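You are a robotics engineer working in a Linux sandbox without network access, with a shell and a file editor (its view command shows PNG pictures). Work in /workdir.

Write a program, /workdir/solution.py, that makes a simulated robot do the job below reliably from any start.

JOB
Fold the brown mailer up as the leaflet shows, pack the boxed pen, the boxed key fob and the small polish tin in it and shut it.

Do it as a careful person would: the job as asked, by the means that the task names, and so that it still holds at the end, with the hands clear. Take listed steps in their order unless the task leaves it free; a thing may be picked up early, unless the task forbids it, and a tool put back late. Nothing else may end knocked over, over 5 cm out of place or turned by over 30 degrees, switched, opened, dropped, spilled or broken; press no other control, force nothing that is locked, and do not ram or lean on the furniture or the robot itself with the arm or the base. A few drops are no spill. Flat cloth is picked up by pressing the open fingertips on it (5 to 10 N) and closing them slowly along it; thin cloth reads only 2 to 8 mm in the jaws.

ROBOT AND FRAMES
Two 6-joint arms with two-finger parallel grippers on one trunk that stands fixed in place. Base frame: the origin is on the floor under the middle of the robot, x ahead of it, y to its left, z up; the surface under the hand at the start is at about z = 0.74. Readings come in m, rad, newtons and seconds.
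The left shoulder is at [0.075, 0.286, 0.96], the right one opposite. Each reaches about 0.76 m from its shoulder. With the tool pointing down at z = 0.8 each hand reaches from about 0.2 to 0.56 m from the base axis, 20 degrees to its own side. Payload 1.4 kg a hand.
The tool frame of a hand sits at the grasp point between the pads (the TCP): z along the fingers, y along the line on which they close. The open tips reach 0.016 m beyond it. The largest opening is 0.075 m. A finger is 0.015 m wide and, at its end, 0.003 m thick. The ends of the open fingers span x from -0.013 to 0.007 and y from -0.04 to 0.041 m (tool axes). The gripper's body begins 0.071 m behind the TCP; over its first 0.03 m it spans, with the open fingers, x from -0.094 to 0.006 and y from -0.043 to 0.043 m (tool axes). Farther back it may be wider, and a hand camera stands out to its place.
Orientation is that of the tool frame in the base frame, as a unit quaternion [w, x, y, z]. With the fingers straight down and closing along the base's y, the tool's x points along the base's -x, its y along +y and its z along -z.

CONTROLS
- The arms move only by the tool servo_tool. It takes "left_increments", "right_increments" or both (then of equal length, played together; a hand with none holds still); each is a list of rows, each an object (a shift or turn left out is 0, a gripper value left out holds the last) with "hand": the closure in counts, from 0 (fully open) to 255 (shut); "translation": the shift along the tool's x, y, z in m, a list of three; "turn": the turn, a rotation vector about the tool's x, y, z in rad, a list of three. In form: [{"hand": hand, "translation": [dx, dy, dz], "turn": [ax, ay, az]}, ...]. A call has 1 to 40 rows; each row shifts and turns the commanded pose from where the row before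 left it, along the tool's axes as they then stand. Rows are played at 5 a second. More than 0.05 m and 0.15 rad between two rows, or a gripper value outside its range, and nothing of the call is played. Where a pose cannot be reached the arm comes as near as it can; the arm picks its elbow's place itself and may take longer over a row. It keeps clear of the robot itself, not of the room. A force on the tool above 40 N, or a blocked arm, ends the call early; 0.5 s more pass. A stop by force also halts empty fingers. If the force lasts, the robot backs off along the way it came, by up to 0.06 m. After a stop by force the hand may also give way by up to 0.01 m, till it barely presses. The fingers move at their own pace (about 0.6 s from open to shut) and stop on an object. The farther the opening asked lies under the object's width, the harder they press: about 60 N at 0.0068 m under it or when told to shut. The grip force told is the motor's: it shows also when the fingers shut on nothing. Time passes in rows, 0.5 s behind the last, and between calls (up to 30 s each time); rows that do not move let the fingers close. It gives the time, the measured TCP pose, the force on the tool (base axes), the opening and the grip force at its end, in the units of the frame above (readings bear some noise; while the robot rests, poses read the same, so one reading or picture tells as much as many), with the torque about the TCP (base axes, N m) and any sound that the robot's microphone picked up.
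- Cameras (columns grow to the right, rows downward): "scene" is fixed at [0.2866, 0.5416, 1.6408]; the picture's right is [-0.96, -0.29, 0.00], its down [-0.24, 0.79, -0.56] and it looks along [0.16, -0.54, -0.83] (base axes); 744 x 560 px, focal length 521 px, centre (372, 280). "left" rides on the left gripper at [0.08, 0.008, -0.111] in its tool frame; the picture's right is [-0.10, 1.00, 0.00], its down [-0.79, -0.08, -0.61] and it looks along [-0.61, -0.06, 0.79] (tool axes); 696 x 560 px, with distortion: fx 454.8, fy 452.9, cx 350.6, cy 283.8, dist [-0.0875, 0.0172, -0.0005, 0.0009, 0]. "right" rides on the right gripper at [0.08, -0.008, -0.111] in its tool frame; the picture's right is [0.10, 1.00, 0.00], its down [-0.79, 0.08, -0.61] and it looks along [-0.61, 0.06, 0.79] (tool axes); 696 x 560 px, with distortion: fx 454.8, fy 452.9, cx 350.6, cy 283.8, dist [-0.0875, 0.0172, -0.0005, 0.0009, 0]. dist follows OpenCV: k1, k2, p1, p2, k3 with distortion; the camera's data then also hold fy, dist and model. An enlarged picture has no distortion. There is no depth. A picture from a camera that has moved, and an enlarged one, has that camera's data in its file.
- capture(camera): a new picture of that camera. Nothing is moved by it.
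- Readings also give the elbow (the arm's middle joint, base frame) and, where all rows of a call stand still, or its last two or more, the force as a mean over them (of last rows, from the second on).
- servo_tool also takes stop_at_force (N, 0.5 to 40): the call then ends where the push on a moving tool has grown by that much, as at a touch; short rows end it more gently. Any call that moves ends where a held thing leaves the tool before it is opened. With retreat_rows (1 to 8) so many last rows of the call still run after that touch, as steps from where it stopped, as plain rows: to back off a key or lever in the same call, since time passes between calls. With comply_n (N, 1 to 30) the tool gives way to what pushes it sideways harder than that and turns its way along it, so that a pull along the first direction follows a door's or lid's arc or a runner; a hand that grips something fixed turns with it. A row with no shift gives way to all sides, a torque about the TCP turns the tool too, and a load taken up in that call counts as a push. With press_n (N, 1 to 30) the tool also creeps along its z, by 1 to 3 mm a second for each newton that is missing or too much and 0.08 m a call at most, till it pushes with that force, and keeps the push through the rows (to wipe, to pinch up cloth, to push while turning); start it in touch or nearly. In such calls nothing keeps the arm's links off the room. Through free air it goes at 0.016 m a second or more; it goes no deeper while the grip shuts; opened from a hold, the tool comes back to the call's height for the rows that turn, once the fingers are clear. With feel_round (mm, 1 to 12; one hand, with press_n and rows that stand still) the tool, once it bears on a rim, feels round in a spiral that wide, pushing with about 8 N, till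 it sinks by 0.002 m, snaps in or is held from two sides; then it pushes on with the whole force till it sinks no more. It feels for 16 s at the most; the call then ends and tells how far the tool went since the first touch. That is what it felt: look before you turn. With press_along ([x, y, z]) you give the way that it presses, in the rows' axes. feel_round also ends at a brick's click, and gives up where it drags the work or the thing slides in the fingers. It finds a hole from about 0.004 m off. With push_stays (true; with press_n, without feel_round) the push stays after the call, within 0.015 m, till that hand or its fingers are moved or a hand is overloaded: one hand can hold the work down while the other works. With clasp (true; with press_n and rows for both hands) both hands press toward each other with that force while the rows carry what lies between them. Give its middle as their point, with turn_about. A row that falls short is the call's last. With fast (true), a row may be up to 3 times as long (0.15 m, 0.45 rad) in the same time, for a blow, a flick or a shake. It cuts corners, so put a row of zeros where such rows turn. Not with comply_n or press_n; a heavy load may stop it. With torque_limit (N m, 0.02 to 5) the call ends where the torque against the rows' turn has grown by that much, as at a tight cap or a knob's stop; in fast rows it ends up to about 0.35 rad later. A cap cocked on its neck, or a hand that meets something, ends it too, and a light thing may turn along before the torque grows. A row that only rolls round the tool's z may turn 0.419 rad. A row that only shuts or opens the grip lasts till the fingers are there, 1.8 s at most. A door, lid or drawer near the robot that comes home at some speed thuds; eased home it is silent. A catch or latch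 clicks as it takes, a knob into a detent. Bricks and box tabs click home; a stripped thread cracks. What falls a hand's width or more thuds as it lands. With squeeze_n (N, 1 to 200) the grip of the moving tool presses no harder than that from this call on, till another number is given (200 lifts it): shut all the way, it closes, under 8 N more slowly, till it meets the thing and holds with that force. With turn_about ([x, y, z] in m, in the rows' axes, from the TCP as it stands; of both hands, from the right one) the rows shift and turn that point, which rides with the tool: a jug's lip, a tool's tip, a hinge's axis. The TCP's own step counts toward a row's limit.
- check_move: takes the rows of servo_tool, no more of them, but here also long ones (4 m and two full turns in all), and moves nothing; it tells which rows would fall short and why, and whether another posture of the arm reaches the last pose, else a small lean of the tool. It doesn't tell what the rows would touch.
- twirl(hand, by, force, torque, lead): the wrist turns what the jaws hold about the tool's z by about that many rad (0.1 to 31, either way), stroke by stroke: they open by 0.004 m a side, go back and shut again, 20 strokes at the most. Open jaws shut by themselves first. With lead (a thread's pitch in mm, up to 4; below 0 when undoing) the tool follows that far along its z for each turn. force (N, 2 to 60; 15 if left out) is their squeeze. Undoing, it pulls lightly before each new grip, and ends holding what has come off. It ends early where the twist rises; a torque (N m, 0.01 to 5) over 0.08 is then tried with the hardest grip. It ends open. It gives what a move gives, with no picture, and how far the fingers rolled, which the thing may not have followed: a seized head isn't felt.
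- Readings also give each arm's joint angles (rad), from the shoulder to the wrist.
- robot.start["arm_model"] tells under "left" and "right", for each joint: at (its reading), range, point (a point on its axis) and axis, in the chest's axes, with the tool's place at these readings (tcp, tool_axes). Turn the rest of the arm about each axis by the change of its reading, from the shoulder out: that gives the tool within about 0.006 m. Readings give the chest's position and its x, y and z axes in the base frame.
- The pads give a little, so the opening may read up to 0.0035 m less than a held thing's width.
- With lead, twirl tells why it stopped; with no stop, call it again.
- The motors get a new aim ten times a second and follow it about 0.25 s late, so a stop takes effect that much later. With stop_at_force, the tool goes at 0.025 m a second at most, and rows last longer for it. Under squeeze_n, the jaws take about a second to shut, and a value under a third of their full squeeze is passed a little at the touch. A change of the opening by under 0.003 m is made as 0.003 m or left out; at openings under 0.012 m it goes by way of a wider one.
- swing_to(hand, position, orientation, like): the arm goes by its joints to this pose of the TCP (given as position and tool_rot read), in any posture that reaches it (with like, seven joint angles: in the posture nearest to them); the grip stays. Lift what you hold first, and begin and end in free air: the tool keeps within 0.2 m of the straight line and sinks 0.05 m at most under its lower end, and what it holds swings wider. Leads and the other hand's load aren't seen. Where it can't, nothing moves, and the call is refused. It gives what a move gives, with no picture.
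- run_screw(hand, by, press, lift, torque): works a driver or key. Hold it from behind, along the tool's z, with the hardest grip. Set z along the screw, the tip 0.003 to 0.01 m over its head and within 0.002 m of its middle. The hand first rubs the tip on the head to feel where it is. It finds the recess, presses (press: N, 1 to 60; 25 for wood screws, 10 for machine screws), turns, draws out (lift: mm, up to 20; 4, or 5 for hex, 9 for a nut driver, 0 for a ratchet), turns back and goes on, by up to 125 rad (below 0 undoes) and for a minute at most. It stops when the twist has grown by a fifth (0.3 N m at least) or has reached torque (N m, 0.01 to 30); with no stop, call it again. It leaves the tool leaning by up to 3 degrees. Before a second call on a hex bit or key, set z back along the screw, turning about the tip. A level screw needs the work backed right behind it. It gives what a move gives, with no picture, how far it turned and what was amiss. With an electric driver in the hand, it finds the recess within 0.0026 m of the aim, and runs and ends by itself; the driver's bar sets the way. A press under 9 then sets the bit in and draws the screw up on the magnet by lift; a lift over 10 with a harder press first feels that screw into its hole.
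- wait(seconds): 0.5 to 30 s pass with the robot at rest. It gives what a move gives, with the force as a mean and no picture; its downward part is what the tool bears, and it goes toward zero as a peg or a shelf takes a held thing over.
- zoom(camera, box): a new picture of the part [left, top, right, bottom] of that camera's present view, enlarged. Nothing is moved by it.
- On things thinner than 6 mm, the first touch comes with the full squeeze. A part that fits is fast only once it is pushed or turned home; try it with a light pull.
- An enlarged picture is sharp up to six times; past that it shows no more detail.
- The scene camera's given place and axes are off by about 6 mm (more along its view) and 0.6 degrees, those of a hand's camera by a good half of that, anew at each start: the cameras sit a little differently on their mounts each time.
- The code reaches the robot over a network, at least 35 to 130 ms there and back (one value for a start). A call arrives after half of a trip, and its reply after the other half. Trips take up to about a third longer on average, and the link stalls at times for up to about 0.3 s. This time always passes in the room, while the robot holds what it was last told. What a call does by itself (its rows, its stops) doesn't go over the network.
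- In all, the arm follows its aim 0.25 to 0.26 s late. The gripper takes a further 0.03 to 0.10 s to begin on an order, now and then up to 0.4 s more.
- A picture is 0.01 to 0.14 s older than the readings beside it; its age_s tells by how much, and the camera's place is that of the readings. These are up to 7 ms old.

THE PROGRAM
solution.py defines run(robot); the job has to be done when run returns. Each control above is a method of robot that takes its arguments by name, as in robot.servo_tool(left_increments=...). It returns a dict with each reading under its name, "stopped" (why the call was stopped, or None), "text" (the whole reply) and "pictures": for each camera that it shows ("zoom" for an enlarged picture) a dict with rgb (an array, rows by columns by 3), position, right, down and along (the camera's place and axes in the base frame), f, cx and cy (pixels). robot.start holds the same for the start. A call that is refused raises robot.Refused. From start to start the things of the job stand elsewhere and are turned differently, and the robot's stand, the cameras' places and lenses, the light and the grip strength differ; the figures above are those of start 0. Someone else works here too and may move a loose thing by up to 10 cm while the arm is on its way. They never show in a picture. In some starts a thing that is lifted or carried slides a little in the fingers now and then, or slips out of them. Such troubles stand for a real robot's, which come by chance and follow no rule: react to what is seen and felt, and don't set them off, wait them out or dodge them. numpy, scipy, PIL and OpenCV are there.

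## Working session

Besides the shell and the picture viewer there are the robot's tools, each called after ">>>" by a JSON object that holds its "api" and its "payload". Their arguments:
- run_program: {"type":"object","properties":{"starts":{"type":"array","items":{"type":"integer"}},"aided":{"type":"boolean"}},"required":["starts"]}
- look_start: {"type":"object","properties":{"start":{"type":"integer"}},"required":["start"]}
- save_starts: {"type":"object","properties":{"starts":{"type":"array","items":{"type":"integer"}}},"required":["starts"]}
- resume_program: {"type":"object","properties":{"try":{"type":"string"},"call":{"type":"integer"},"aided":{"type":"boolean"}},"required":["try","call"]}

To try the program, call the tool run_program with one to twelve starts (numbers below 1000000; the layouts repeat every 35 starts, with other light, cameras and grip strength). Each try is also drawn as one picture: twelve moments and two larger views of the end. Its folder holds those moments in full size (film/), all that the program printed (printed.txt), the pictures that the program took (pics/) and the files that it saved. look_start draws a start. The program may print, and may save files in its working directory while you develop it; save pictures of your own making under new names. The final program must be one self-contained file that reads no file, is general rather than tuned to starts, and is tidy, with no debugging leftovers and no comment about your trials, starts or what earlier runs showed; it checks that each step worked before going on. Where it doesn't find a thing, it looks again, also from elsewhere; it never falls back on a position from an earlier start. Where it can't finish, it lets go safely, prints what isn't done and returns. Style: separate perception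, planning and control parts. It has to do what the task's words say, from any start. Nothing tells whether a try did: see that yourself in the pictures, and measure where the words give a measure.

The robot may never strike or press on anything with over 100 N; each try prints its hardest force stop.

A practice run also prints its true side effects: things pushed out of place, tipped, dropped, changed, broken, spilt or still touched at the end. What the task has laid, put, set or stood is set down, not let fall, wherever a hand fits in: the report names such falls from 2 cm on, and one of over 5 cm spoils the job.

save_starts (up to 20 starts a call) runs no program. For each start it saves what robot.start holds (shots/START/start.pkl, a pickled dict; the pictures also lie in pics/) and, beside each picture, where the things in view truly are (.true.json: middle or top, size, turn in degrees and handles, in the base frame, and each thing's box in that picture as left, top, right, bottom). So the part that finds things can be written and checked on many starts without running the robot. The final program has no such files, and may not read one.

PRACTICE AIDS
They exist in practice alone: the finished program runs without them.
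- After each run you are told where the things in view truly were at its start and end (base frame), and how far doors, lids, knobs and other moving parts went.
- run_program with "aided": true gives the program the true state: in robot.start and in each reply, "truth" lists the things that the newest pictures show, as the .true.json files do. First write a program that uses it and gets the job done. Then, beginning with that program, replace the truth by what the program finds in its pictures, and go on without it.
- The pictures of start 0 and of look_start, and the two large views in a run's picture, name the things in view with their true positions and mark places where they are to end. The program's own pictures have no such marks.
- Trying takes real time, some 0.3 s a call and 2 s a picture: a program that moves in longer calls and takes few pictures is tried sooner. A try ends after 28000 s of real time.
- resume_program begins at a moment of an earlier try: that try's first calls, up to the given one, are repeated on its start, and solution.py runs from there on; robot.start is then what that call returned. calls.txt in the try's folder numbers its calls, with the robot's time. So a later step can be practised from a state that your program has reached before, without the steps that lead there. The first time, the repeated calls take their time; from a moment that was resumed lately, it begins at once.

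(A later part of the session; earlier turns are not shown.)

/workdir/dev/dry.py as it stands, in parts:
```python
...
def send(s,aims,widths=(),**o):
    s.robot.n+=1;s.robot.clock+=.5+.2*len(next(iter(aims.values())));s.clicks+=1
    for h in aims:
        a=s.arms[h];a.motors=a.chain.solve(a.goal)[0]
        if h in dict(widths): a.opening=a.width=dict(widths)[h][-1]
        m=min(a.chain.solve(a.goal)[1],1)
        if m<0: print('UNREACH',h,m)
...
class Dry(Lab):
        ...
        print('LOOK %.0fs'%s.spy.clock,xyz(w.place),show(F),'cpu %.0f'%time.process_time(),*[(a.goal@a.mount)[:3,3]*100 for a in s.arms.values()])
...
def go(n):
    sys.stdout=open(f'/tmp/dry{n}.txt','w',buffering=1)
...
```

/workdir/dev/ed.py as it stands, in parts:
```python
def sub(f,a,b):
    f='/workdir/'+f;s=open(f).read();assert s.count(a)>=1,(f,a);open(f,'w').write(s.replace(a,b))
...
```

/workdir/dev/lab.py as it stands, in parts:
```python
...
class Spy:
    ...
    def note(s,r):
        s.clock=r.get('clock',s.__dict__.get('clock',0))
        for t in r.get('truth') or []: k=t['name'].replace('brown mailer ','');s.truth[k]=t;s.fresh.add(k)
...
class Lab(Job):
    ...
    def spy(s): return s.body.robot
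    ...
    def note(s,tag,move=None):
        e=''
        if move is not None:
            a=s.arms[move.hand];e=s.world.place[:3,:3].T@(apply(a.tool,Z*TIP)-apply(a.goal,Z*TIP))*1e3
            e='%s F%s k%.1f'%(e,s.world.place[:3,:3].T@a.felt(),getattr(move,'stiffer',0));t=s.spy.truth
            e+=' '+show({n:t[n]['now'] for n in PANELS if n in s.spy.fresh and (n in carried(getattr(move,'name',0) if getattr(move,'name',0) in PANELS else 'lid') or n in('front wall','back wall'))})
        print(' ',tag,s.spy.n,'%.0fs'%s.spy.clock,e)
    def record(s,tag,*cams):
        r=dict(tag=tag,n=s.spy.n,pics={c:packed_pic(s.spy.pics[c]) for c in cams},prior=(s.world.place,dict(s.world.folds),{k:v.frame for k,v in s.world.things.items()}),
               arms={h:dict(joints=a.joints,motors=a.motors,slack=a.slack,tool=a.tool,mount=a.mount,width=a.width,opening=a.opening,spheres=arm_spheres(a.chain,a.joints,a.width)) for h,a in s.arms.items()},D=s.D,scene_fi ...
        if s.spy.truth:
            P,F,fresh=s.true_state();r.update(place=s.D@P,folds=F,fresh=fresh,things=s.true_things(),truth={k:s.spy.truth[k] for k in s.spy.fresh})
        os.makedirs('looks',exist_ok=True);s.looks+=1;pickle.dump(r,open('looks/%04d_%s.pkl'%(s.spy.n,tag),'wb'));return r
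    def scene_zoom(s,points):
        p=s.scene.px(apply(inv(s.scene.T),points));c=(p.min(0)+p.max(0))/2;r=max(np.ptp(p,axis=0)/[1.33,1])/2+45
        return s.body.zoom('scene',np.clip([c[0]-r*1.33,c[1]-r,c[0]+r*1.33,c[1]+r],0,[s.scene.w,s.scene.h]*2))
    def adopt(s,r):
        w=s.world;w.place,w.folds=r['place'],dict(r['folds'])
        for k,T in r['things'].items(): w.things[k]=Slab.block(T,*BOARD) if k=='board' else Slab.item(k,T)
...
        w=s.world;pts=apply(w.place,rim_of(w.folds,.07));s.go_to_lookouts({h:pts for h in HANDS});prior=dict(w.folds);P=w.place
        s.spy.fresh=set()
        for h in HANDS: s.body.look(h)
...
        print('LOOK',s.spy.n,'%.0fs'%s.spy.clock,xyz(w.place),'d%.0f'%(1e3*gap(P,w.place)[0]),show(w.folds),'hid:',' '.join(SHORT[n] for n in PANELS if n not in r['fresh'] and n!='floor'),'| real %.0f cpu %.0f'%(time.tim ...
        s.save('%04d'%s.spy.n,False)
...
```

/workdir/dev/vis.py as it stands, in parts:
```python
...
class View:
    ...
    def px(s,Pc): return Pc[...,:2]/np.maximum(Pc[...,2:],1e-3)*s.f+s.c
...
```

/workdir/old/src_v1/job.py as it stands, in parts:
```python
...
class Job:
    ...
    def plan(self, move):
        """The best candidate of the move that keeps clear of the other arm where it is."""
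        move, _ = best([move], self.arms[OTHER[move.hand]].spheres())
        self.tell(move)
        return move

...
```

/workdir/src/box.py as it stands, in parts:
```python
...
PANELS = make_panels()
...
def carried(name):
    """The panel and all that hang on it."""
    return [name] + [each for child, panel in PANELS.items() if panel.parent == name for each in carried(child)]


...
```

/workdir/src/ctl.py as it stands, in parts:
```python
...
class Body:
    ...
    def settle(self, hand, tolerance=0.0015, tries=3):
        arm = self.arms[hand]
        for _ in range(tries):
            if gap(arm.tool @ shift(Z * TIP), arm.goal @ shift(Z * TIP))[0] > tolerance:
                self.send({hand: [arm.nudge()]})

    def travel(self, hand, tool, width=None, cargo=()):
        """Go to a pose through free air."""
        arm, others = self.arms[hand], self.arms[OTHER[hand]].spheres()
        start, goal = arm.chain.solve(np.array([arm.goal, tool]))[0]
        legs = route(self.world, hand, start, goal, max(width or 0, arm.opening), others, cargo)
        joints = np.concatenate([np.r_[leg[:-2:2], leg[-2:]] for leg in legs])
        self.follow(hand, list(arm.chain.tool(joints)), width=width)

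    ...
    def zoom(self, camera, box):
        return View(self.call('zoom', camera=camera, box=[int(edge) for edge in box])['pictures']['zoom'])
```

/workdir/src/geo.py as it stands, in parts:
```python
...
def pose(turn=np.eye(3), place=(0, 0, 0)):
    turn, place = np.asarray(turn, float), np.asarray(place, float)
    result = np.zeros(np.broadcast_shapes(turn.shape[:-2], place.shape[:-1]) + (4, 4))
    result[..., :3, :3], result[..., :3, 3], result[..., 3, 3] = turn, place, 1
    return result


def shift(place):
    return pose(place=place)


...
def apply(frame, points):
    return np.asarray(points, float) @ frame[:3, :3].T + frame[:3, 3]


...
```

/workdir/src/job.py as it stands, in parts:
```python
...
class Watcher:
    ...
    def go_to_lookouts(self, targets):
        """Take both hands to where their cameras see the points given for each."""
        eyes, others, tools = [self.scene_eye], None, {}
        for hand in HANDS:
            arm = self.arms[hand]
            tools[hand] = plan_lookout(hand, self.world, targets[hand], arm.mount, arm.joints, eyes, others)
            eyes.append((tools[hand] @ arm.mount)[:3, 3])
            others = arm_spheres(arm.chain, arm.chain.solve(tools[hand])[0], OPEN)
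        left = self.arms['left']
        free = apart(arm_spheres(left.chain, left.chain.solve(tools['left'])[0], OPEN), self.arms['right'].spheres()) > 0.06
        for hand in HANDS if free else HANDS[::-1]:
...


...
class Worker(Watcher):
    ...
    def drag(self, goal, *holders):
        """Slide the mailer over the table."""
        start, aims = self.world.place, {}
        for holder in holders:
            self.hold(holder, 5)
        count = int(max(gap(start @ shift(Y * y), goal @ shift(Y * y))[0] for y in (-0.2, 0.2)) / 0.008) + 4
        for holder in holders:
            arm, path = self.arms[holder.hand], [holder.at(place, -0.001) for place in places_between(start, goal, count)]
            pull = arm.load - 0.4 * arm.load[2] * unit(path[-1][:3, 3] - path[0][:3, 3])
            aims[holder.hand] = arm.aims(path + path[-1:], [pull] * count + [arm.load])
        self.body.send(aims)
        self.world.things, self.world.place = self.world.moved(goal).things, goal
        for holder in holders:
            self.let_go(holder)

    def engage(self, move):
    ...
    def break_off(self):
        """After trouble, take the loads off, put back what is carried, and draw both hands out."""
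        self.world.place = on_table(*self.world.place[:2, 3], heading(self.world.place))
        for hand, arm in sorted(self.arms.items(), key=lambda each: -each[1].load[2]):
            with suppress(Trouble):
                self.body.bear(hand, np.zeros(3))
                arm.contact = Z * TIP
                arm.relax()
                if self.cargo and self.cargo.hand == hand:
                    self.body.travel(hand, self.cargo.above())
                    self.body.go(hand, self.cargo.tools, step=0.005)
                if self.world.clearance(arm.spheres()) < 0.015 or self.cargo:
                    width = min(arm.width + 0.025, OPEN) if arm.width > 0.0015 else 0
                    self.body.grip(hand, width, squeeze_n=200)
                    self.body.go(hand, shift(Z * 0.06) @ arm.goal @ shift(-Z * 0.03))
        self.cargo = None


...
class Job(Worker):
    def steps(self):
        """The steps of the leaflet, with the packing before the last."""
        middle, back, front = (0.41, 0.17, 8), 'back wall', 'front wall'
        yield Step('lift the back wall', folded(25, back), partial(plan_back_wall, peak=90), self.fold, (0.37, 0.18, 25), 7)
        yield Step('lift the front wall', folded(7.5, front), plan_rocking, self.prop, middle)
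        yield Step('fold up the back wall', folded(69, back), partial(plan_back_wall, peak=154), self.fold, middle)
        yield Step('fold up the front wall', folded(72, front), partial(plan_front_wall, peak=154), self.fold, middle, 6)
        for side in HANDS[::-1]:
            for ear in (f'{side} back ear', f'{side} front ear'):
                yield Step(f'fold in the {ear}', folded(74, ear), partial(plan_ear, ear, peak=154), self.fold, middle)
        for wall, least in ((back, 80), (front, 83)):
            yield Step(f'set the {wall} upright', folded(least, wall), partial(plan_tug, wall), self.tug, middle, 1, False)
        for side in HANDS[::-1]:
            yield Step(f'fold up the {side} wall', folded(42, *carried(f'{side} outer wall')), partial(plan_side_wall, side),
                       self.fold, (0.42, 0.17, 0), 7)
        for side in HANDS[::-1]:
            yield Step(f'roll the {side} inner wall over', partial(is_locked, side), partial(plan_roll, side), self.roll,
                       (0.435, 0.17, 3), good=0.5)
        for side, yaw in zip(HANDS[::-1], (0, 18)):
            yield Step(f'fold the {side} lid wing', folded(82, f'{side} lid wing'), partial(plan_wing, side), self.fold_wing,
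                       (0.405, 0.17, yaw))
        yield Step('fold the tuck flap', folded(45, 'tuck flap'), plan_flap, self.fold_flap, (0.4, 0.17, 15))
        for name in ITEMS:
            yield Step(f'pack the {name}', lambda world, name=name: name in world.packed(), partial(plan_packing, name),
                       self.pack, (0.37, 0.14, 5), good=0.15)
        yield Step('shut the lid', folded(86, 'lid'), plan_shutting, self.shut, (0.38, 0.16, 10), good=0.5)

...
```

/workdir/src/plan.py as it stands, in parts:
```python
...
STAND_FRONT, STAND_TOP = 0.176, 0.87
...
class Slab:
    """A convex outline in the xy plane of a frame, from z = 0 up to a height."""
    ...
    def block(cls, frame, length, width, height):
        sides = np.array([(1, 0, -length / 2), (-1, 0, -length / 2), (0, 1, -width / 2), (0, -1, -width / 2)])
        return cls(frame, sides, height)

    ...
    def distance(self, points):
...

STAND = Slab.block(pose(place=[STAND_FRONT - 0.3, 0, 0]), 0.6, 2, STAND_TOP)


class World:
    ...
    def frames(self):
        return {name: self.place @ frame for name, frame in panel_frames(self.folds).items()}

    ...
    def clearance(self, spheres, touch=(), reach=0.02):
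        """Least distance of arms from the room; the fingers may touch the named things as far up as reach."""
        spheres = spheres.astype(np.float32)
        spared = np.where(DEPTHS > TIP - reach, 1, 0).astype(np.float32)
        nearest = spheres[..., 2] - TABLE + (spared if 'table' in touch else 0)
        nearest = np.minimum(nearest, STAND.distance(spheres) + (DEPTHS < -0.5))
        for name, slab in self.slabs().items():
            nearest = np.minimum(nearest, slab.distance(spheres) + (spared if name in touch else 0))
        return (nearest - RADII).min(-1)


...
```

View /tmp/a.png

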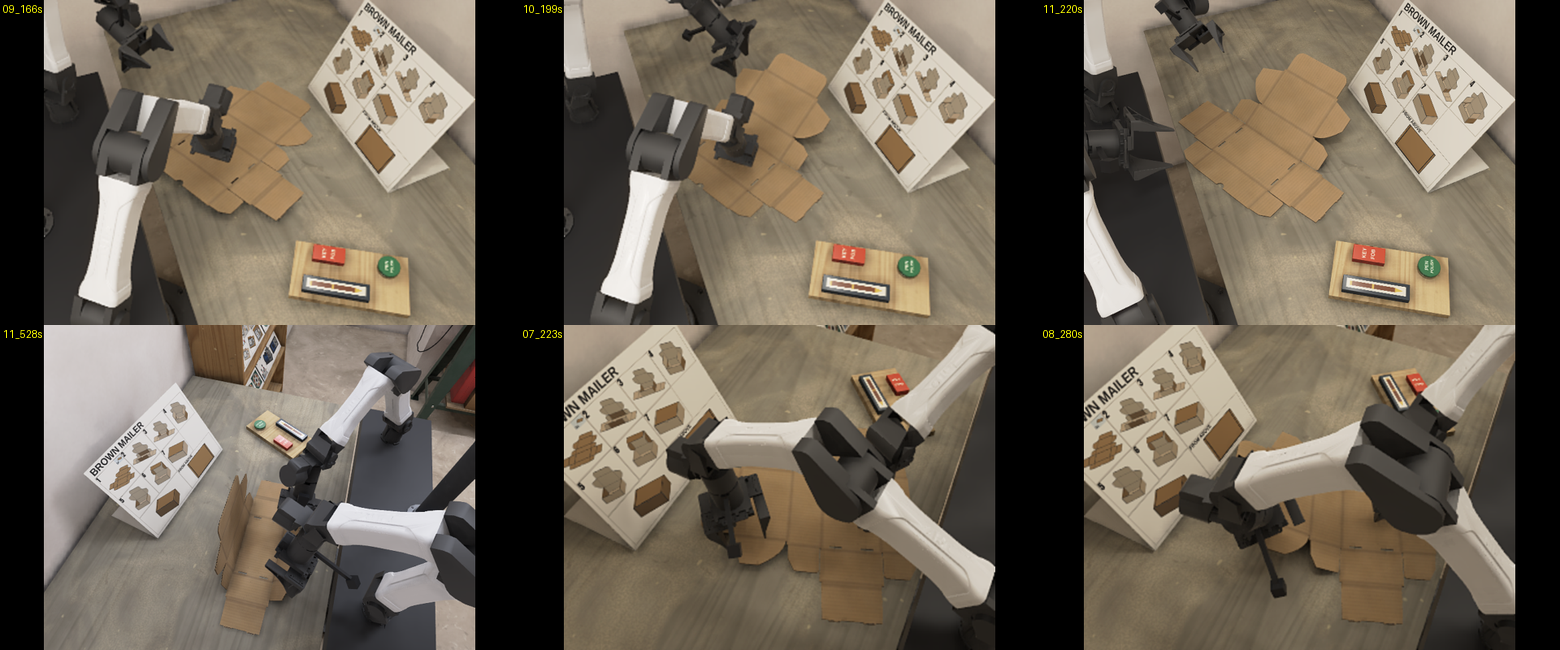

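```bash
cd /workdir; python3 - <<'E'
import sys;sys.path.insert(0,'dev')
from ed import *
sub('src/plan.py',"""STAND = Slab.block(pose(place=[STAND_FRONT - 0.3, 0, 0]), 0.6, 2, STAND_TOP)
""","""STAND = Slab.block(shift([STAND_FRONT - 0.3, 0, 0]), 0.6, 2, STAND_TOP)
TRUNK = [STAND, Slab.block(np.eye(4), 0.24, 2, 2)] + [Slab.block(shift([0, y, 0]), 0.33, 0.2, 1.06) for y in (-0.3, 0.3)]
""")
sub('src/plan.py',"""        nearest = np.minimum(nearest, STAND.distance(spheres) + (DEPTHS < -0.5))
""","""        nearest = np.minimum(nearest, np.min([slab.distance(spheres) for slab in TRUNK], 0) + (DEPTHS < -0.5))
""")
sub('src/job.py',"plan_rocking, self.prop, middle)","plan_rocking, self.prop, middle, good=0.95)")
sub('src/job.py',"""        self.body.send(aims)
        self.world.things""","""        self.body.send(aims)
        for holder in holders * 2:
            self.note('dragged', holder)
            self.body.settle(holder.hand, 0.003, 1)
        self.world.things""")
sub('src/job.py',"""            self.body.travel(hand, tools[hand], OPEN)
""","""            with suppress(Trouble):
                self.body.travel(hand, tools[hand], OPEN)
""")
sub('dev/lab.py',"""        s.scene_zoom(pts);r=s.record('look','scene',*HANDS);s.adopt(r)
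""","""        s.scene_zoom(pts);keep=s.spy.pics['scene'];fr=w.frames()
        for _ in range(3):
            hid=[n for n in PANELS if n not in s.spy.fresh and n!='floor' and n not in s.__dict__.setdefault('asked',[]) and n in s.watch()]
            if not hid: break
            c=apply(fr[hid[0]],MID[hid[0]]);s.asked.append(hid[0]);p=s.scene.px(apply(inv(s.scene.T),c))
            with suppress(Trouble): s.body.zoom('scene',np.clip([p[0]-30,p[1]-24,p[0]+30,p[1]+24],0,[s.scene.w,s.scene.h]*2))
        s.asked=[];s.spy.pics['scene']=keep
        r=s.record('look','scene',*HANDS);s.adopt(r)
""")
sub('dev/lab.py',"""    def observe(s):""","""    def watch(s):
        g=s.__dict__.get('goal','');side='left' if 'left' in g else 'right'
        if ' ear' in g: return [g[12:],'back wall','front wall']
        if 'back wall' in g: return ['back wall','lid','left lid wing','left back ear']
        if 'front wall' in g: return ['front wall']
        if 'wall' in g: return carried(side+' outer wall')+['back wall','front wall']
        return ['lid','tuck flap','left lid wing','right lid wing'] if g else []
    def achieve(s,step): s.goal=step.goal;super().achieve(step)
    def observe(s):""")
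sub('dev/dry.py',"    def achieve(s,step): s.goal=step.goal;super().achieve(step)\n","")
E
./snap.sh "    j=Lab(robot);j.body.robot=Spy(robot);j.begin();j.work()"; timeout 250 python3 dev/dry.py 17 9; tail -qn1 /tmp/dry17.txt /tmp/dry9.txt; grep -c 'PLAN drag' /tmp/dry17.txt /tmp/dry9.txt; grep LOOK /tmp/dry9.txt | sed 's/.*cpu//' | awk 'NR%3==0'
cat > /tmp/alldry.sh <<'E'
cd /workdir; d=$(ls -d snap/* | tail -1); sed -i "s#sys.path.insert(0,'/workdir/dev')#sys.path.insert(0,os.path.dirname(os.path.abspath(__file__)))#; s/Pool(2/Pool(1/" $d/dev/dry.py; nice python3 $d/dev/dry.py "$@"
E
nohup sh /tmp/alldry.sh 3 4 6 7 8 12 22 1 10 21 11 13 14 16 2 5 15 18 19 20 > /tmp/alldry.out 2>&1 &
```

```text
ok /workdir/snap/31194400
DONE
DONE
/tmp/dry17.txt:2
/tmp/dry9.txt:2
 5 [ 25.4  23.2 118.2] [ 18.2  -3.5 111.4]
 17 [ 23.6  26.3 117. ] [ 20.1   6.7 123.9]
 35 [ 17.9  13.  111.2] [ 31.5  -1.1 123.7]
 52 [ 27.2  26.2 116.8] [ 31.6  -1.1 123.7]
 57 [ 27.4  26.4 116.7] [ 31.8  -1.  123.7]
 63 [ 21.7  30.5 111.2] [ 32.   -1.1 123.7]
 67 [ 26.2  28.7 117.1] [ 15.5   4.  117.2]
 71 [ 25.1  42.3 115.9] [ 16.1   4.8 103. ]
 74 [ 25.1  42.3 115.9] [ 16.1   4.8 103. ]
```

>>> {"api": "run_program", "payload": {"starts": [0,9,17,2,5,15], "aided": true}}

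```text
start 0: the program ran to its end; ended at 1600 s after 891 calls; force stops 0; side effects: none; picture: runs/087_start0/film.png
truly, at the start (base frame, m): brown mailer middle [0.336, 0.153, 0.741], turned -107.0 degrees; boxed pen middle [0.417, -0.327, 0.766], turned 64.0 degrees; brown mailer inside top [0.34, 0.152, 0.743], turned -107.0 degrees; boxed key fob middle [0.432, -0.252, 0.766], turned 64.0 degrees; small polish tin middle [0.545, -0.316, 0.766], turned 64.0 degrees; brown mailer right front ear middle [0.208, 0.058, 0.741], turned to -0.0 degrees (shut 90.0, open 0.0); brown mailer right outer wall middle [0.296, 0.02, 0.741], turned to 0.0 degrees (shut 90.0, open 0.0); brown mailer right wall top middle [0.285, -0.017, 0.741], turned to 0.0 degrees (shut 90.0, open 0.0); brown mailer front wall middle [0.244, 0.181, 0.741], turned to 0.0 degrees (shut 90.0, open 0.0); brown mailer right inner wall middle [0.274, -0.054, 0.741], turned to 0.0 degrees (shut 90.0, open 0.0); brown mailer right back ear middle [0.391, 0.003, 0.741], turned to 0.0 degrees (shut 90.0, open 0.0); brown mailer back wall middle [0.429, 0.125, 0.741], turned to -0.0 degrees (shut 90.0, open 0.0); brown mailer left front ear middle [0.281, 0.303, 0.741], turned to -0.0 degrees (shut 90.0, open 0.0); brown mailer right lid wing middle [0.487, -0.016, 0.741], turned to 0.0 degrees (shut 90.0, open 0.0); brown mailer left outer wall middle [0.376, 0.286, 0.741], turned to 0.0 degrees (shut 90.0, open 0.0); brown mailer lid middle [0.521, 0.098, 0.741], turned to -0.0 degrees (shut 90.0, open 0.0)
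truly, at the end (base frame, m): brown mailer middle [0.416, 0.268, 0.741], turned -94.0 degrees; boxed pen middle [0.417, -0.327, 0.766], turned 64.0 degrees; brown mailer inside top [0.42, 0.267, 0.743], turned -94.0 degrees; boxed key fob middle [0.432, -0.252, 0.766], turned 64.0 degrees; small polish tin middle [0.545, -0.316, 0.766], turned 64.0 degrees; brown mailer right front ear middle [0.365, 0.158, 0.78], turned to 62.5 degrees (shut 90.0, open 0.0); brown mailer right lid wing middle [0.511, 0.142, 0.865], turned to -0.2 degrees (shut 90.0, open 0.0); brown mailer right inner wall middle [0.404, 0.089, 0.793], turned to 69.6 degrees (shut 90.0, open 0.0); brown mailer tuck flap middle [0.54, 0.259, 0.955], turned to 1.0 degrees (shut 90.0, open 0.0); brown mailer front wall middle [0.349, 0.272, 0.776], turned to 79.4 degrees (shut 90.0, open 0.0); brown mailer lid middle [0.52, 0.26, 0.865], turned to 10.0 degrees (shut 90.0, open 0.0); brown mailer right back ear middle [0.461, 0.15, 0.782], turned to 60.4 degrees (shut 90.0, open 0.0); brown mailer right wall top middle [0.404, 0.092, 0.757], turned to 8.8 degrees (shut 90.0, open 0.0); brown mailer right outer wall middle [0.407, 0.13, 0.749], turned to 11.3 degrees (shut 90.0, open 0.0); brown mailer left front ear middle [0.383, 0.376, 0.78], turned to 78.3 degrees (shut 90.0, open 0.0); brown mailer back wall middle [0.492, 0.262, 0.774], turned to 66.7 degrees (shut 90.0, open 0.0)
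truly, parts that move: brown mailer right front ear turns from 90 (shut) to 0 (open) degrees: -0 at the start, -18.2 to 150.8 on the way, 62.5 at the end; brown mailer right outer wall turns from 90 (shut) to 0 (open) degrees: 0 at the start, -0.1 to 95.9 on the way, 11.3 at the end; brown mailer right wall top turns from 90 (shut) to 0 (open) degrees: 0 at the start, -0.8 to 50.6 on the way, 8.8 at the end; brown mailer front wall turns from 90 (shut) to 0 (open) degrees: 0 at the start, 0 to 146 on the way, 79.4 at the end; brown mailer right inner wall turns from 90 (shut) to 0 (open) degrees: 0 at the start, -0.5 to 132.2 on the way, 69.6 at the end; brown mailer right back ear turns from 90 (shut) to 0 (open) degrees: 0 at the start, -8.6 to 152.5 on the way, 60.4 at the end; brown mailer back wall turns from 90 (shut) to 0 (open) degrees: -0 at the start, -0 to 89.4 on the way, 66.7 at the end; brown mailer left front ear turns from 90 (shut) to 0 (open) degrees: -0 at the start, -18.2 to 151.1 on the way, 78.3 at the end
EXC Trouble('could not roll the right inner wall over; stopped in row 6 (right hand): the held thing left the tool; the commanded pose is now the measured one')

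start 9: the program ran to its end; ended at 1716 s after 895 calls; force stops 0; side effects: none; picture: runs/087_start9/film.png
truly, at the start (base frame, m): brown mailer middle [0.389, 0.125, 0.741], turned -63.0 degrees; boxed pen middle [0.5, -0.327, 0.766], turned 58.0 degrees; brown mailer inside top [0.392, 0.127, 0.743], turned -63.0 degrees; boxed key fob middle [0.523, -0.254, 0.766], turned 58.0 degrees; small polish tin middle [0.629, -0.329, 0.766], turned 58.0 degrees; brown mailer front wall middle [0.303, 0.081, 0.741], turned to 0.0 degrees (shut 90.0, open 0.0); brown mailer left front ear middle [0.245, 0.195, 0.741], turned to -0.0 degrees (shut 90.0, open 0.0); brown mailer right front ear middle [0.362, -0.032, 0.741], turned to -0.0 degrees (shut 90.0, open 0.0); brown mailer left outer wall middle [0.325, 0.249, 0.741], turned to 0.0 degrees (shut 90.0, open 0.0); brown mailer right outer wall middle [0.452, 0.002, 0.741], turned to 0.0 degrees (shut 90.0, open 0.0); brown mailer left wall top middle [0.307, 0.283, 0.741], turned to 0.0 degrees (shut 90.0, open 0.0); brown mailer right wall top middle [0.47, -0.033, 0.741], turned to 0.0 degrees (shut 90.0, open 0.0); brown mailer back wall middle [0.475, 0.17, 0.741], turned to -0.0 degrees (shut 90.0, open 0.0); brown mailer left inner wall middle [0.29, 0.317, 0.741], turned to 0.0 degrees (shut 90.0, open 0.0); brown mailer left back ear middle [0.415, 0.282, 0.741], turned to 0.0 degrees (shut 90.0, open 0.0); brown mailer right inner wall middle [0.488, -0.067, 0.741], turned to 0.0 degrees (shut 90.0, open 0.0)
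truly, at the end (base frame, m): brown mailer middle [0.43, 0.186, 0.741], turned -82.0 degrees; boxed pen middle [0.5, -0.327, 0.766], turned 58.0 degrees; brown mailer inside top [0.434, 0.186, 0.743], turned -82.0 degrees; boxed key fob middle [0.523, -0.254, 0.766], turned 58.0 degrees; small polish tin middle [0.629, -0.329, 0.766], turned 58.0 degrees; brown mailer right front ear middle [0.403, 0.07, 0.78], turned to 67.1 degrees (shut 90.0, open 0.0); brown mailer right inner wall middle [0.454, 0.022, 0.793], turned to 78.5 degrees (shut 90.0, open 0.0); brown mailer front wall middle [0.363, 0.176, 0.776], turned to 78.9 degrees (shut 90.0, open 0.0); brown mailer right outer wall middle [0.45, 0.049, 0.749], turned to 12.5 degrees (shut 90.0, open 0.0); brown mailer right wall top middle [0.455, 0.012, 0.759], turned to 20.5 degrees (shut 90.0, open 0.0); brown mailer right back ear middle [0.498, 0.083, 0.783], turned to 66.9 degrees (shut 90.0, open 0.0); brown mailer right lid wing middle [0.554, 0.083, 0.864], turned to -0.0 degrees (shut 90.0, open 0.0); brown mailer lid middle [0.537, 0.201, 0.864], turned to 8.4 degrees (shut 90.0, open 0.0); brown mailer tuck flap middle [0.563, 0.205, 0.952], turned to 0.1 degrees (shut 90.0, open 0.0); brown mailer left front ear middle [0.376, 0.28, 0.78], turned to 87.2 degrees (shut 90.0, open 0.0); brown mailer back wall middle [0.506, 0.196, 0.774], turned to 65.2 degrees (shut 90.0, open 0.0)
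truly, parts that move: brown mailer front wall turns from 90 (shut) to 0 (open) degrees: 0 at the start, 0 to 144.4 on the way, 78.9 at the end; brown mailer left front ear turns from 90 (shut) to 0 (open) degrees: -0 at the start, -14.6 to 160.2 on the way, 87.2 at the end; brown mailer right front ear turns from 90 (shut) to 0 (open) degrees: -0 at the start, -14.7 to 154.8 on the way, 67.1 at the end; brown mailer left outer wall turns from 90 (shut) to 0 (open) degrees: 0 at the start, 0 to 89.3 on the way, 42.8 at the end; brown mailer right outer wall turns from 90 (shut) to 0 (open) degrees: 0 at the start, -0.1 to 102.2 on the way, 12.5 at the end; brown mailer left wall top turns from 90 (shut) to 0 (open) degrees: 0 at the start, 0 to 41 on the way, 17.3 at the end; brown mailer right wall top turns from 90 (shut) to 0 (open) degrees: 0 at the start, 0 to 44.2 on the way, 20.5 at the end; brown mailer back wall turns from 90 (shut) to 0 (open) degrees: -0 at the start, -0 to 88.8 on the way, 65.2 at the end
EXC Trouble('could not roll the right inner wall over; stopped in row 6 (right hand): the held thing left the tool; the commanded pose is now the measured one')

start 17: the program ran to its end; ended at 450 s after 249 calls; force stops 0; side effects: none; picture: runs/087_start17/film.png
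truly, at the start (base frame, m): brown mailer middle [0.341, 0.09, 0.741], turned -69.0 degrees; boxed pen middle [0.413, -0.265, 0.766], turned -139.0 degrees; brown mailer inside top [0.345, 0.092, 0.743], turned -69.0 degrees; boxed key fob middle [0.37, -0.329, 0.766], turned -139.0 degrees; small polish tin middle [0.29, -0.226, 0.766], turned -139.0 degrees; brown mailer front wall middle [0.251, 0.055, 0.741], turned to 0.0 degrees (shut 90.0, open 0.0); order board middle [0.365, -0.267, 0.749], turned -139.0 degrees; brown mailer right front ear middle [0.299, -0.064, 0.741], turned to -0.0 degrees (shut 90.0, open 0.0); brown mailer right outer wall middle [0.392, -0.039, 0.741], turned to 0.0 degrees (shut 90.0, open 0.0); brown mailer left front ear middle [0.206, 0.174, 0.741], turned to -0.0 degrees (shut 90.0, open 0.0); brown mailer right inner wall middle [0.42, -0.111, 0.741], turned to 0.0 degrees (shut 90.0, open 0.0); brown mailer right wall top middle [0.406, -0.076, 0.741], turned to 0.0 degrees (shut 90.0, open 0.0); brown mailer back wall middle [0.432, 0.125, 0.741], turned to -0.0 degrees (shut 90.0, open 0.0); brown mailer left outer wall middle [0.291, 0.219, 0.741], turned to 0.0 degrees (shut 90.0, open 0.0); brown mailer right back ear middle [0.477, 0.006, 0.741], turned to 0.0 degrees (shut 90.0, open 0.0); brown mailer left wall top middle [0.276, 0.256, 0.741], turned to 0.0 degrees (shut 90.0, open 0.0)
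truly, at the end (base frame, m): brown mailer middle [0.342, 0.09, 0.75], turned -69.0 degrees; boxed pen middle [0.413, -0.265, 0.766], turned -139.0 degrees; brown mailer inside top [0.346, 0.092, 0.751], turned -69.0 degrees; boxed key fob middle [0.37, -0.329, 0.766], turned -139.0 degrees; small polish tin middle [0.29, -0.226, 0.766], turned -139.0 degrees; brown mailer right inner wall middle [0.421, -0.111, 0.75], turned to -0.0 degrees (shut 90.0, open 0.0); brown mailer right wall top middle [0.407, -0.075, 0.75], turned to -0.0 degrees (shut 90.0, open 0.0); brown mailer right outer wall middle [0.392, -0.039, 0.75], turned to 0.0 degrees (shut 90.0, open 0.0); order board middle [0.365, -0.267, 0.749], turned -139.0 degrees; brown mailer right front ear middle [0.3, -0.063, 0.763], turned to 0.0 degrees (shut 90.0, open 0.0); brown mailer front wall middle [0.252, 0.055, 0.763], turned to 0.0 degrees (shut 90.0, open 0.0); brown mailer right back ear middle [0.477, 0.006, 0.742], turned to -0.0 degrees (shut 90.0, open 0.0); brown mailer back wall middle [0.432, 0.126, 0.742], turned to 7.9 degrees (shut 90.0, open 0.0); brown mailer left front ear middle [0.207, 0.174, 0.763], turned to 0.0 degrees (shut 90.0, open 0.0); brown mailer left outer wall middle [0.291, 0.22, 0.75], turned to 0.0 degrees (shut 90.0, open 0.0); brown mailer right lid wing middle [0.564, 0.05, 0.742], turned to 0.0 degrees (shut 90.0, open 0.0)
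truly, parts that move: brown mailer front wall turns from 90 (shut) to 0 (open) degrees: 0 at the start, 0 to 0 on the way, 0 at the end; brown mailer right front ear turns from 90 (shut) to 0 (open) degrees: -0 at the start, -0 to -0 on the way, 0 at the end; brown mailer right outer wall turns from 90 (shut) to 0 (open) degrees: 0 at the start, 0 to 0 on the way, 0 at the end; brown mailer left front ear turns from 90 (shut) to 0 (open) degrees: -0 at the start, -0 to -0 on the way, 0 at the end; brown mailer right inner wall turns from 90 (shut) to 0 (open) degrees: 0 at the start, 0 to 0 on the way, -0 at the end; brown mailer right wall top turns from 90 (shut) to 0 (open) degrees: 0 at the start, 0 to 0 on the way, -0 at the end; brown mailer back wall turns from 90 (shut) to 0 (open) degrees: -0 at the start, -0 to 28 on the way, 7.9 at the end; brown mailer left outer wall turns from 90 (shut) to 0 (open) degrees: 0 at the start, 0 to 0 on the way, 0 at the end
EXC Trouble('could not lift the back wall')

start 2: the program ran to its end; ended at 443 s after 224 calls; force stops 1, the hardest at 40 N; side effects: mb box front is still touched; picture: runs/087_start2/film.png
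truly, at the start (base frame, m): brown mailer middle [0.329, 0.157, 0.741], turned -71.0 degrees; boxed pen middle [0.465, -0.301, 0.766], turned 163.0 degrees; brown mailer inside top [0.333, 0.158, 0.743], turned -71.0 degrees; boxed key fob middle [0.389, -0.298, 0.766], turned 163.0 degrees; small polish tin middle [0.435, -0.176, 0.766], turned 163.0 degrees; brown mailer front wall middle [0.238, 0.126, 0.741], turned to 0.0 degrees (shut 90.0, open 0.0); brown mailer right outer wall middle [0.374, 0.025, 0.741], turned to 0.0 degrees (shut 90.0, open 0.0); brown mailer right front ear middle [0.28, 0.005, 0.741], turned to -0.0 degrees (shut 90.0, open 0.0); brown mailer right wall top middle [0.387, -0.011, 0.741], turned to 0.0 degrees (shut 90.0, open 0.0); brown mailer back wall middle [0.421, 0.188, 0.741], turned to -0.0 degrees (shut 90.0, open 0.0); brown mailer right back ear middle [0.461, 0.067, 0.741], turned to 0.0 degrees (shut 90.0, open 0.0); brown mailer right inner wall middle [0.399, -0.048, 0.741], turned to 0.0 degrees (shut 90.0, open 0.0); brown mailer left front ear middle [0.198, 0.247, 0.741], turned to -0.0 degrees (shut 90.0, open 0.0); brown mailer left outer wall middle [0.284, 0.288, 0.741], turned to 0.0 degrees (shut 90.0, open 0.0); brown mailer left back ear middle [0.379, 0.309, 0.741], turned to 0.0 degrees (shut 90.0, open 0.0); brown mailer lid middle [0.512, 0.219, 0.741], turned to -0.0 degrees (shut 90.0, open 0.0)
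truly, at the end (base frame, m): brown mailer middle [0.238, 0.054, 0.742], turned -50.0 degrees; boxed pen middle [0.466, -0.302, 0.766], turned 163.0 degrees; brown mailer inside top [0.241, 0.057, 0.743], turned -50.0 degrees; boxed key fob middle [0.389, -0.299, 0.766], turned 163.0 degrees; small polish tin middle [0.435, -0.177, 0.766], turned 163.0 degrees; brown mailer right inner wall middle [0.378, -0.11, 0.742], turned to -0.0 degrees (shut 90.0, open 0.0); brown mailer right wall top middle [0.353, -0.081, 0.742], turned to -0.0 degrees (shut 90.0, open 0.0); brown mailer right front ear middle [0.248, -0.105, 0.742], turned to 0.0 degrees (shut 90.0, open 0.0); brown mailer right outer wall middle [0.328, -0.052, 0.742], turned to 0.0 degrees (shut 90.0, open 0.0); brown mailer back wall middle [0.312, 0.117, 0.742], turned to 0.0 degrees (shut 90.0, open 0.0); order board middle [0.439, -0.262, 0.749], turned 163.0 degrees; brown mailer lid middle [0.384, 0.179, 0.742], turned to -0.0 degrees (shut 90.0, open 0.0); brown mailer left back ear middle [0.228, 0.213, 0.742], turned to 0.0 degrees (shut 90.0, open 0.0); brown mailer right back ear middle [0.393, 0.019, 0.742], turned to 0.0 degrees (shut 90.0, open 0.0); brown mailer left outer wall middle [0.147, 0.16, 0.742], turned to 0.0 degrees (shut 90.0, open 0.0); brown mailer left lid wing middle [0.307, 0.269, 0.742], turned to 0.0 degrees (shut 90.0, open 0.0)
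truly, parts that move: brown mailer front wall turns from 90 (shut) to 0 (open) degrees: 0 at the start, 0 to 0.2 on the way, -0 at the end; brown mailer right outer wall turns from 90 (shut) to 0 (open) degrees: 0 at the start, 0 to 0 on the way, 0 at the end; brown mailer right front ear turns from 90 (shut) to 0 (open) degrees: -0 at the start, -0 to -0 on the way, 0 at the end; brown mailer right wall top turns from 90 (shut) to 0 (open) degrees: 0 at the start, 0 to 0 on the way, -0 at the end; brown mailer back wall turns from 90 (shut) to 0 (open) degrees: -0 at the start, -0 to 0.2 on the way, 0 at the end; brown mailer right back ear turns from 90 (shut) to 0 (open) degrees: 0 at the start, 0 to 0 on the way, 0 at the end; brown mailer right inner wall turns from 90 (shut) to 0 (open) degrees: 0 at the start, 0 to 0 on the way, -0 at the end; brown mailer left front ear turns from 90 (shut) to 0 (open) degrees: -0 at the start, -0 to -0 on the way, -0 at the end
EXC Trouble('could not lift the back wall; stopped in row 9 (right hand): the force on the tool passed its limit at 40 N (the readings are from after the stop); the commanded pose is now the measured one'

start 5: the program ran to its end; ended at 410 s after 235 calls; force stops 0; side effects: none; picture: runs/087_start5/film.png
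truly, at the start (base frame, m): brown mailer middle [0.372, 0.098, 0.741], turned -78.0 degrees; boxed pen middle [0.541, -0.26, 0.766], turned -114.0 degrees; brown mailer inside top [0.376, 0.099, 0.743], turned -78.0 degrees; boxed key fob middle [0.529, -0.336, 0.766], turned -114.0 degrees; small polish tin middle [0.413, -0.277, 0.766], turned -114.0 degrees; brown mailer front wall middle [0.278, 0.078, 0.741], turned to 0.0 degrees (shut 90.0, open 0.0); brown mailer right front ear middle [0.306, -0.047, 0.741], turned to -0.0 degrees (shut 90.0, open 0.0); brown mailer left front ear middle [0.251, 0.202, 0.741], turned to -0.0 degrees (shut 90.0, open 0.0); brown mailer right outer wall middle [0.402, -0.037, 0.741], turned to 0.0 degrees (shut 90.0, open 0.0); brown mailer right wall top middle [0.41, -0.075, 0.741], turned to 0.0 degrees (shut 90.0, open 0.0); brown mailer left outer wall middle [0.342, 0.234, 0.741], turned to 0.0 degrees (shut 90.0, open 0.0); brown mailer back wall middle [0.467, 0.119, 0.741], turned to -0.0 degrees (shut 90.0, open 0.0); brown mailer right inner wall middle [0.418, -0.113, 0.741], turned to 0.0 degrees (shut 90.0, open 0.0); brown mailer left wall top middle [0.334, 0.272, 0.741], turned to 0.0 degrees (shut 90.0, open 0.0); brown mailer right back ear middle [0.493, -0.006, 0.741], turned to 0.0 degrees (shut 90.0, open 0.0); brown mailer left back ear middle [0.438, 0.243, 0.741], turned to 0.0 degrees (shut 90.0, open 0.0)
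truly, at the end (base frame, m): brown mailer middle [0.372, 0.098, 0.742], turned -78.0 degrees; boxed pen middle [0.541, -0.26, 0.766], turned -114.0 degrees; brown mailer inside top [0.376, 0.099, 0.743], turned -78.0 degrees; boxed key fob middle [0.529, -0.336, 0.766], turned -114.0 degrees; small polish tin middle [0.413, -0.277, 0.766], turned -114.0 degrees; brown mailer front wall middle [0.278, 0.077, 0.742], turned to 0.0 degrees (shut 90.0, open 0.0); brown mailer right front ear middle [0.306, -0.047, 0.742], turned to -0.0 degrees (shut 90.0, open 0.0); brown mailer right outer wall middle [0.402, -0.038, 0.742], turned to 0.0 degrees (shut 90.0, open 0.0); brown mailer right inner wall middle [0.419, -0.113, 0.742], turned to 0.0 degrees (shut 90.0, open 0.0); brown mailer right wall top middle [0.41, -0.076, 0.742], turned to -0.0 degrees (shut 90.0, open 0.0); order board middle [0.498, -0.282, 0.749], turned -114.0 degrees; brown mailer right back ear middle [0.493, -0.006, 0.742], turned to 0.0 degrees (shut 90.0, open 0.0); brown mailer left front ear middle [0.251, 0.202, 0.742], turned to 0.0 degrees (shut 90.0, open 0.0); brown mailer back wall middle [0.467, 0.119, 0.742], turned to -0.0 degrees (shut 90.0, open 0.0); brown mailer left outer wall middle [0.342, 0.234, 0.742], turned to 0.0 degrees (shut 90.0, open 0.0); brown mailer right lid wing middle [0.586, 0.024, 0.742], turned to 0.0 degrees (shut 90.0, open 0.0)
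truly, parts that move: brown mailer front wall turns from 90 (shut) to 0 (open) degrees: 0 at the start, 0 to 0 on the way, 0 at the end; brown mailer right front ear turns from 90 (shut) to 0 (open) degrees: -0 at the start, -0 to -0 on the way, -0 at the end; brown mailer left front ear turns from 90 (shut) to 0 (open) degrees: -0 at the start, -0 to -0 on the way, 0 at the end; brown mailer right outer wall turns from 90 (shut) to 0 (open) degrees: 0 at the start, 0 to 0 on the way, 0 at the end; brown mailer right wall top turns from 90 (shut) to 0 (open) degrees: 0 at the start, 0 to 0 on the way, -0 at the end; brown mailer left outer wall turns from 90 (shut) to 0 (open) degrees: 0 at the start, 0 to 0 on the way, 0 at the end; brown mailer back wall turns from 90 (shut) to 0 (open) degrees: -0 at the start, -0 to -0 on the way, -0 at the end; brown mailer right inner wall turns from 90 (shut) to 0 (open) degrees: 0 at the start, 0 to 0 on the way, 0 at the end
EXC Trouble('could not lift the back wall')

start 15: the program ran to its end; ended at 508 s after 277 calls; force stops 0; side effects: none; picture: runs/087_start15/film.png
truly, at the start (base frame, m): brown mailer middle [0.412, 0.171, 0.741], turned -110.0 degrees; boxed pen middle [0.597, -0.351, 0.766], turned 124.0 degrees; brown mailer inside top [0.416, 0.17, 0.743], turned -110.0 degrees; boxed key fob middle [0.539, -0.301, 0.766], turned 124.0 degrees; small polish tin middle [0.65, -0.234, 0.766], turned 124.0 degrees; brown mailer right front ear middle [0.279, 0.084, 0.741], turned to -0.0 degrees (shut 90.0, open 0.0); brown mailer right outer wall middle [0.365, 0.041, 0.741], turned to 0.0 degrees (shut 90.0, open 0.0); brown mailer right wall top middle [0.352, 0.004, 0.741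], turned to 0.0 degrees (shut 90.0, open 0.0); brown mailer right inner wall middle [0.339, -0.032, 0.741], turned to 0.0 degrees (shut 90.0, open 0.0); brown mailer front wall middle [0.322, 0.204, 0.741], turned to 0.0 degrees (shut 90.0, open 0.0); brown mailer right back ear middle [0.459, 0.019, 0.741], turned to 0.0 degrees (shut 90.0, open 0.0); brown mailer back wall middle [0.504, 0.138, 0.741], turned to -0.0 degrees (shut 90.0, open 0.0); brown mailer left front ear middle [0.366, 0.324, 0.741], turned to -0.0 degrees (shut 90.0, open 0.0); brown mailer right lid wing middle [0.553, -0.006, 0.741], turned to 0.0 degrees (shut 90.0, open 0.0); brown mailer left outer wall middle [0.46, 0.302, 0.741], turned to 0.0 degrees (shut 90.0, open 0.0); brown mailer lid middle [0.593, 0.105, 0.741], turned to 0.0 degrees (shut 90.0, open 0.0)
truly, at the end (base frame, m): brown mailer middle [0.385, 0.198, 0.741], turned -72.0 degrees; boxed pen middle [0.597, -0.351, 0.766], turned 124.0 degrees; brown mailer inside top [0.389, 0.199, 0.743], turned -72.0 degrees; boxed key fob middle [0.539, -0.301, 0.766], turned 124.0 degrees; brown mailer right inner wall middle [0.45, -0.008, 0.742], turned to -0.0 degrees (shut 90.0, open 0.0); brown mailer right wall top middle [0.439, 0.029, 0.742], turned to 0.0 degrees (shut 90.0, open 0.0); brown mailer right outer wall middle [0.427, 0.066, 0.742], turned to 0.1 degrees (shut 90.0, open 0.0); brown mailer right back ear middle [0.515, 0.106, 0.742], turned to 0.8 degrees (shut 90.0, open 0.0); brown mailer right front ear middle [0.332, 0.047, 0.742], turned to 0.0 degrees (shut 90.0, open 0.0); brown mailer front wall middle [0.293, 0.169, 0.742], turned to 0.7 degrees (shut 90.0, open 0.0); brown mailer right lid wing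 middle [0.604, 0.143, 0.742], turned to 0.5 degrees (shut 90.0, open 0.0); brown mailer back wall middle [0.477, 0.228, 0.742], turned to 0.3 degrees (shut 90.0, open 0.0); brown mailer left front ear middle [0.255, 0.291, 0.742], turned to 0.0 degrees (shut 90.0, open 0.0); brown mailer left outer wall middle [0.343, 0.331, 0.742], turned to 0.1 degrees (shut 90.0, open 0.0); order board middle [0.601, -0.303, 0.749], turned 124.0 degrees; brown mailer left wall top middle [0.331, 0.368, 0.742], turned to 0.0 degrees (shut 90.0, open 0.0)
truly, parts that move: brown mailer right front ear turns from 90 (shut) to 0 (open) degrees: -0 at the start, -0 to -0 on the way, 0 at the end; brown mailer right outer wall turns from 90 (shut) to 0 (open) degrees: 0 at the start, 0 to 0.1 on the way, 0.1 at the end; brown mailer right wall top turns from 90 (shut) to 0 (open) degrees: 0 at the start, 0 to 0.1 on the way, 0 at the end; brown mailer right inner wall turns from 90 (shut) to 0 (open) degrees: 0 at the start, 0 to 0 on the way, -0 at the end; brown mailer front wall turns from 90 (shut) to 0 (open) degrees: 0 at the start, 0 to 0.7 on the way, 0.7 at the end; brown mailer right back ear turns from 90 (shut) to 0 (open) degrees: 0 at the start, 0 to 0.9 on the way, 0.8 at the end; brown mailer back wall turns from 90 (shut) to 0 (open) degrees: -0 at the start, -0 to 0.5 on the way, 0.3 at the end; brown mailer left front ear turns from 90 (shut) to 0 (open) degrees: -0 at the start, -0 to -0 on the way, 0 at the end
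EXC Trouble('could not lift the back wall')
```

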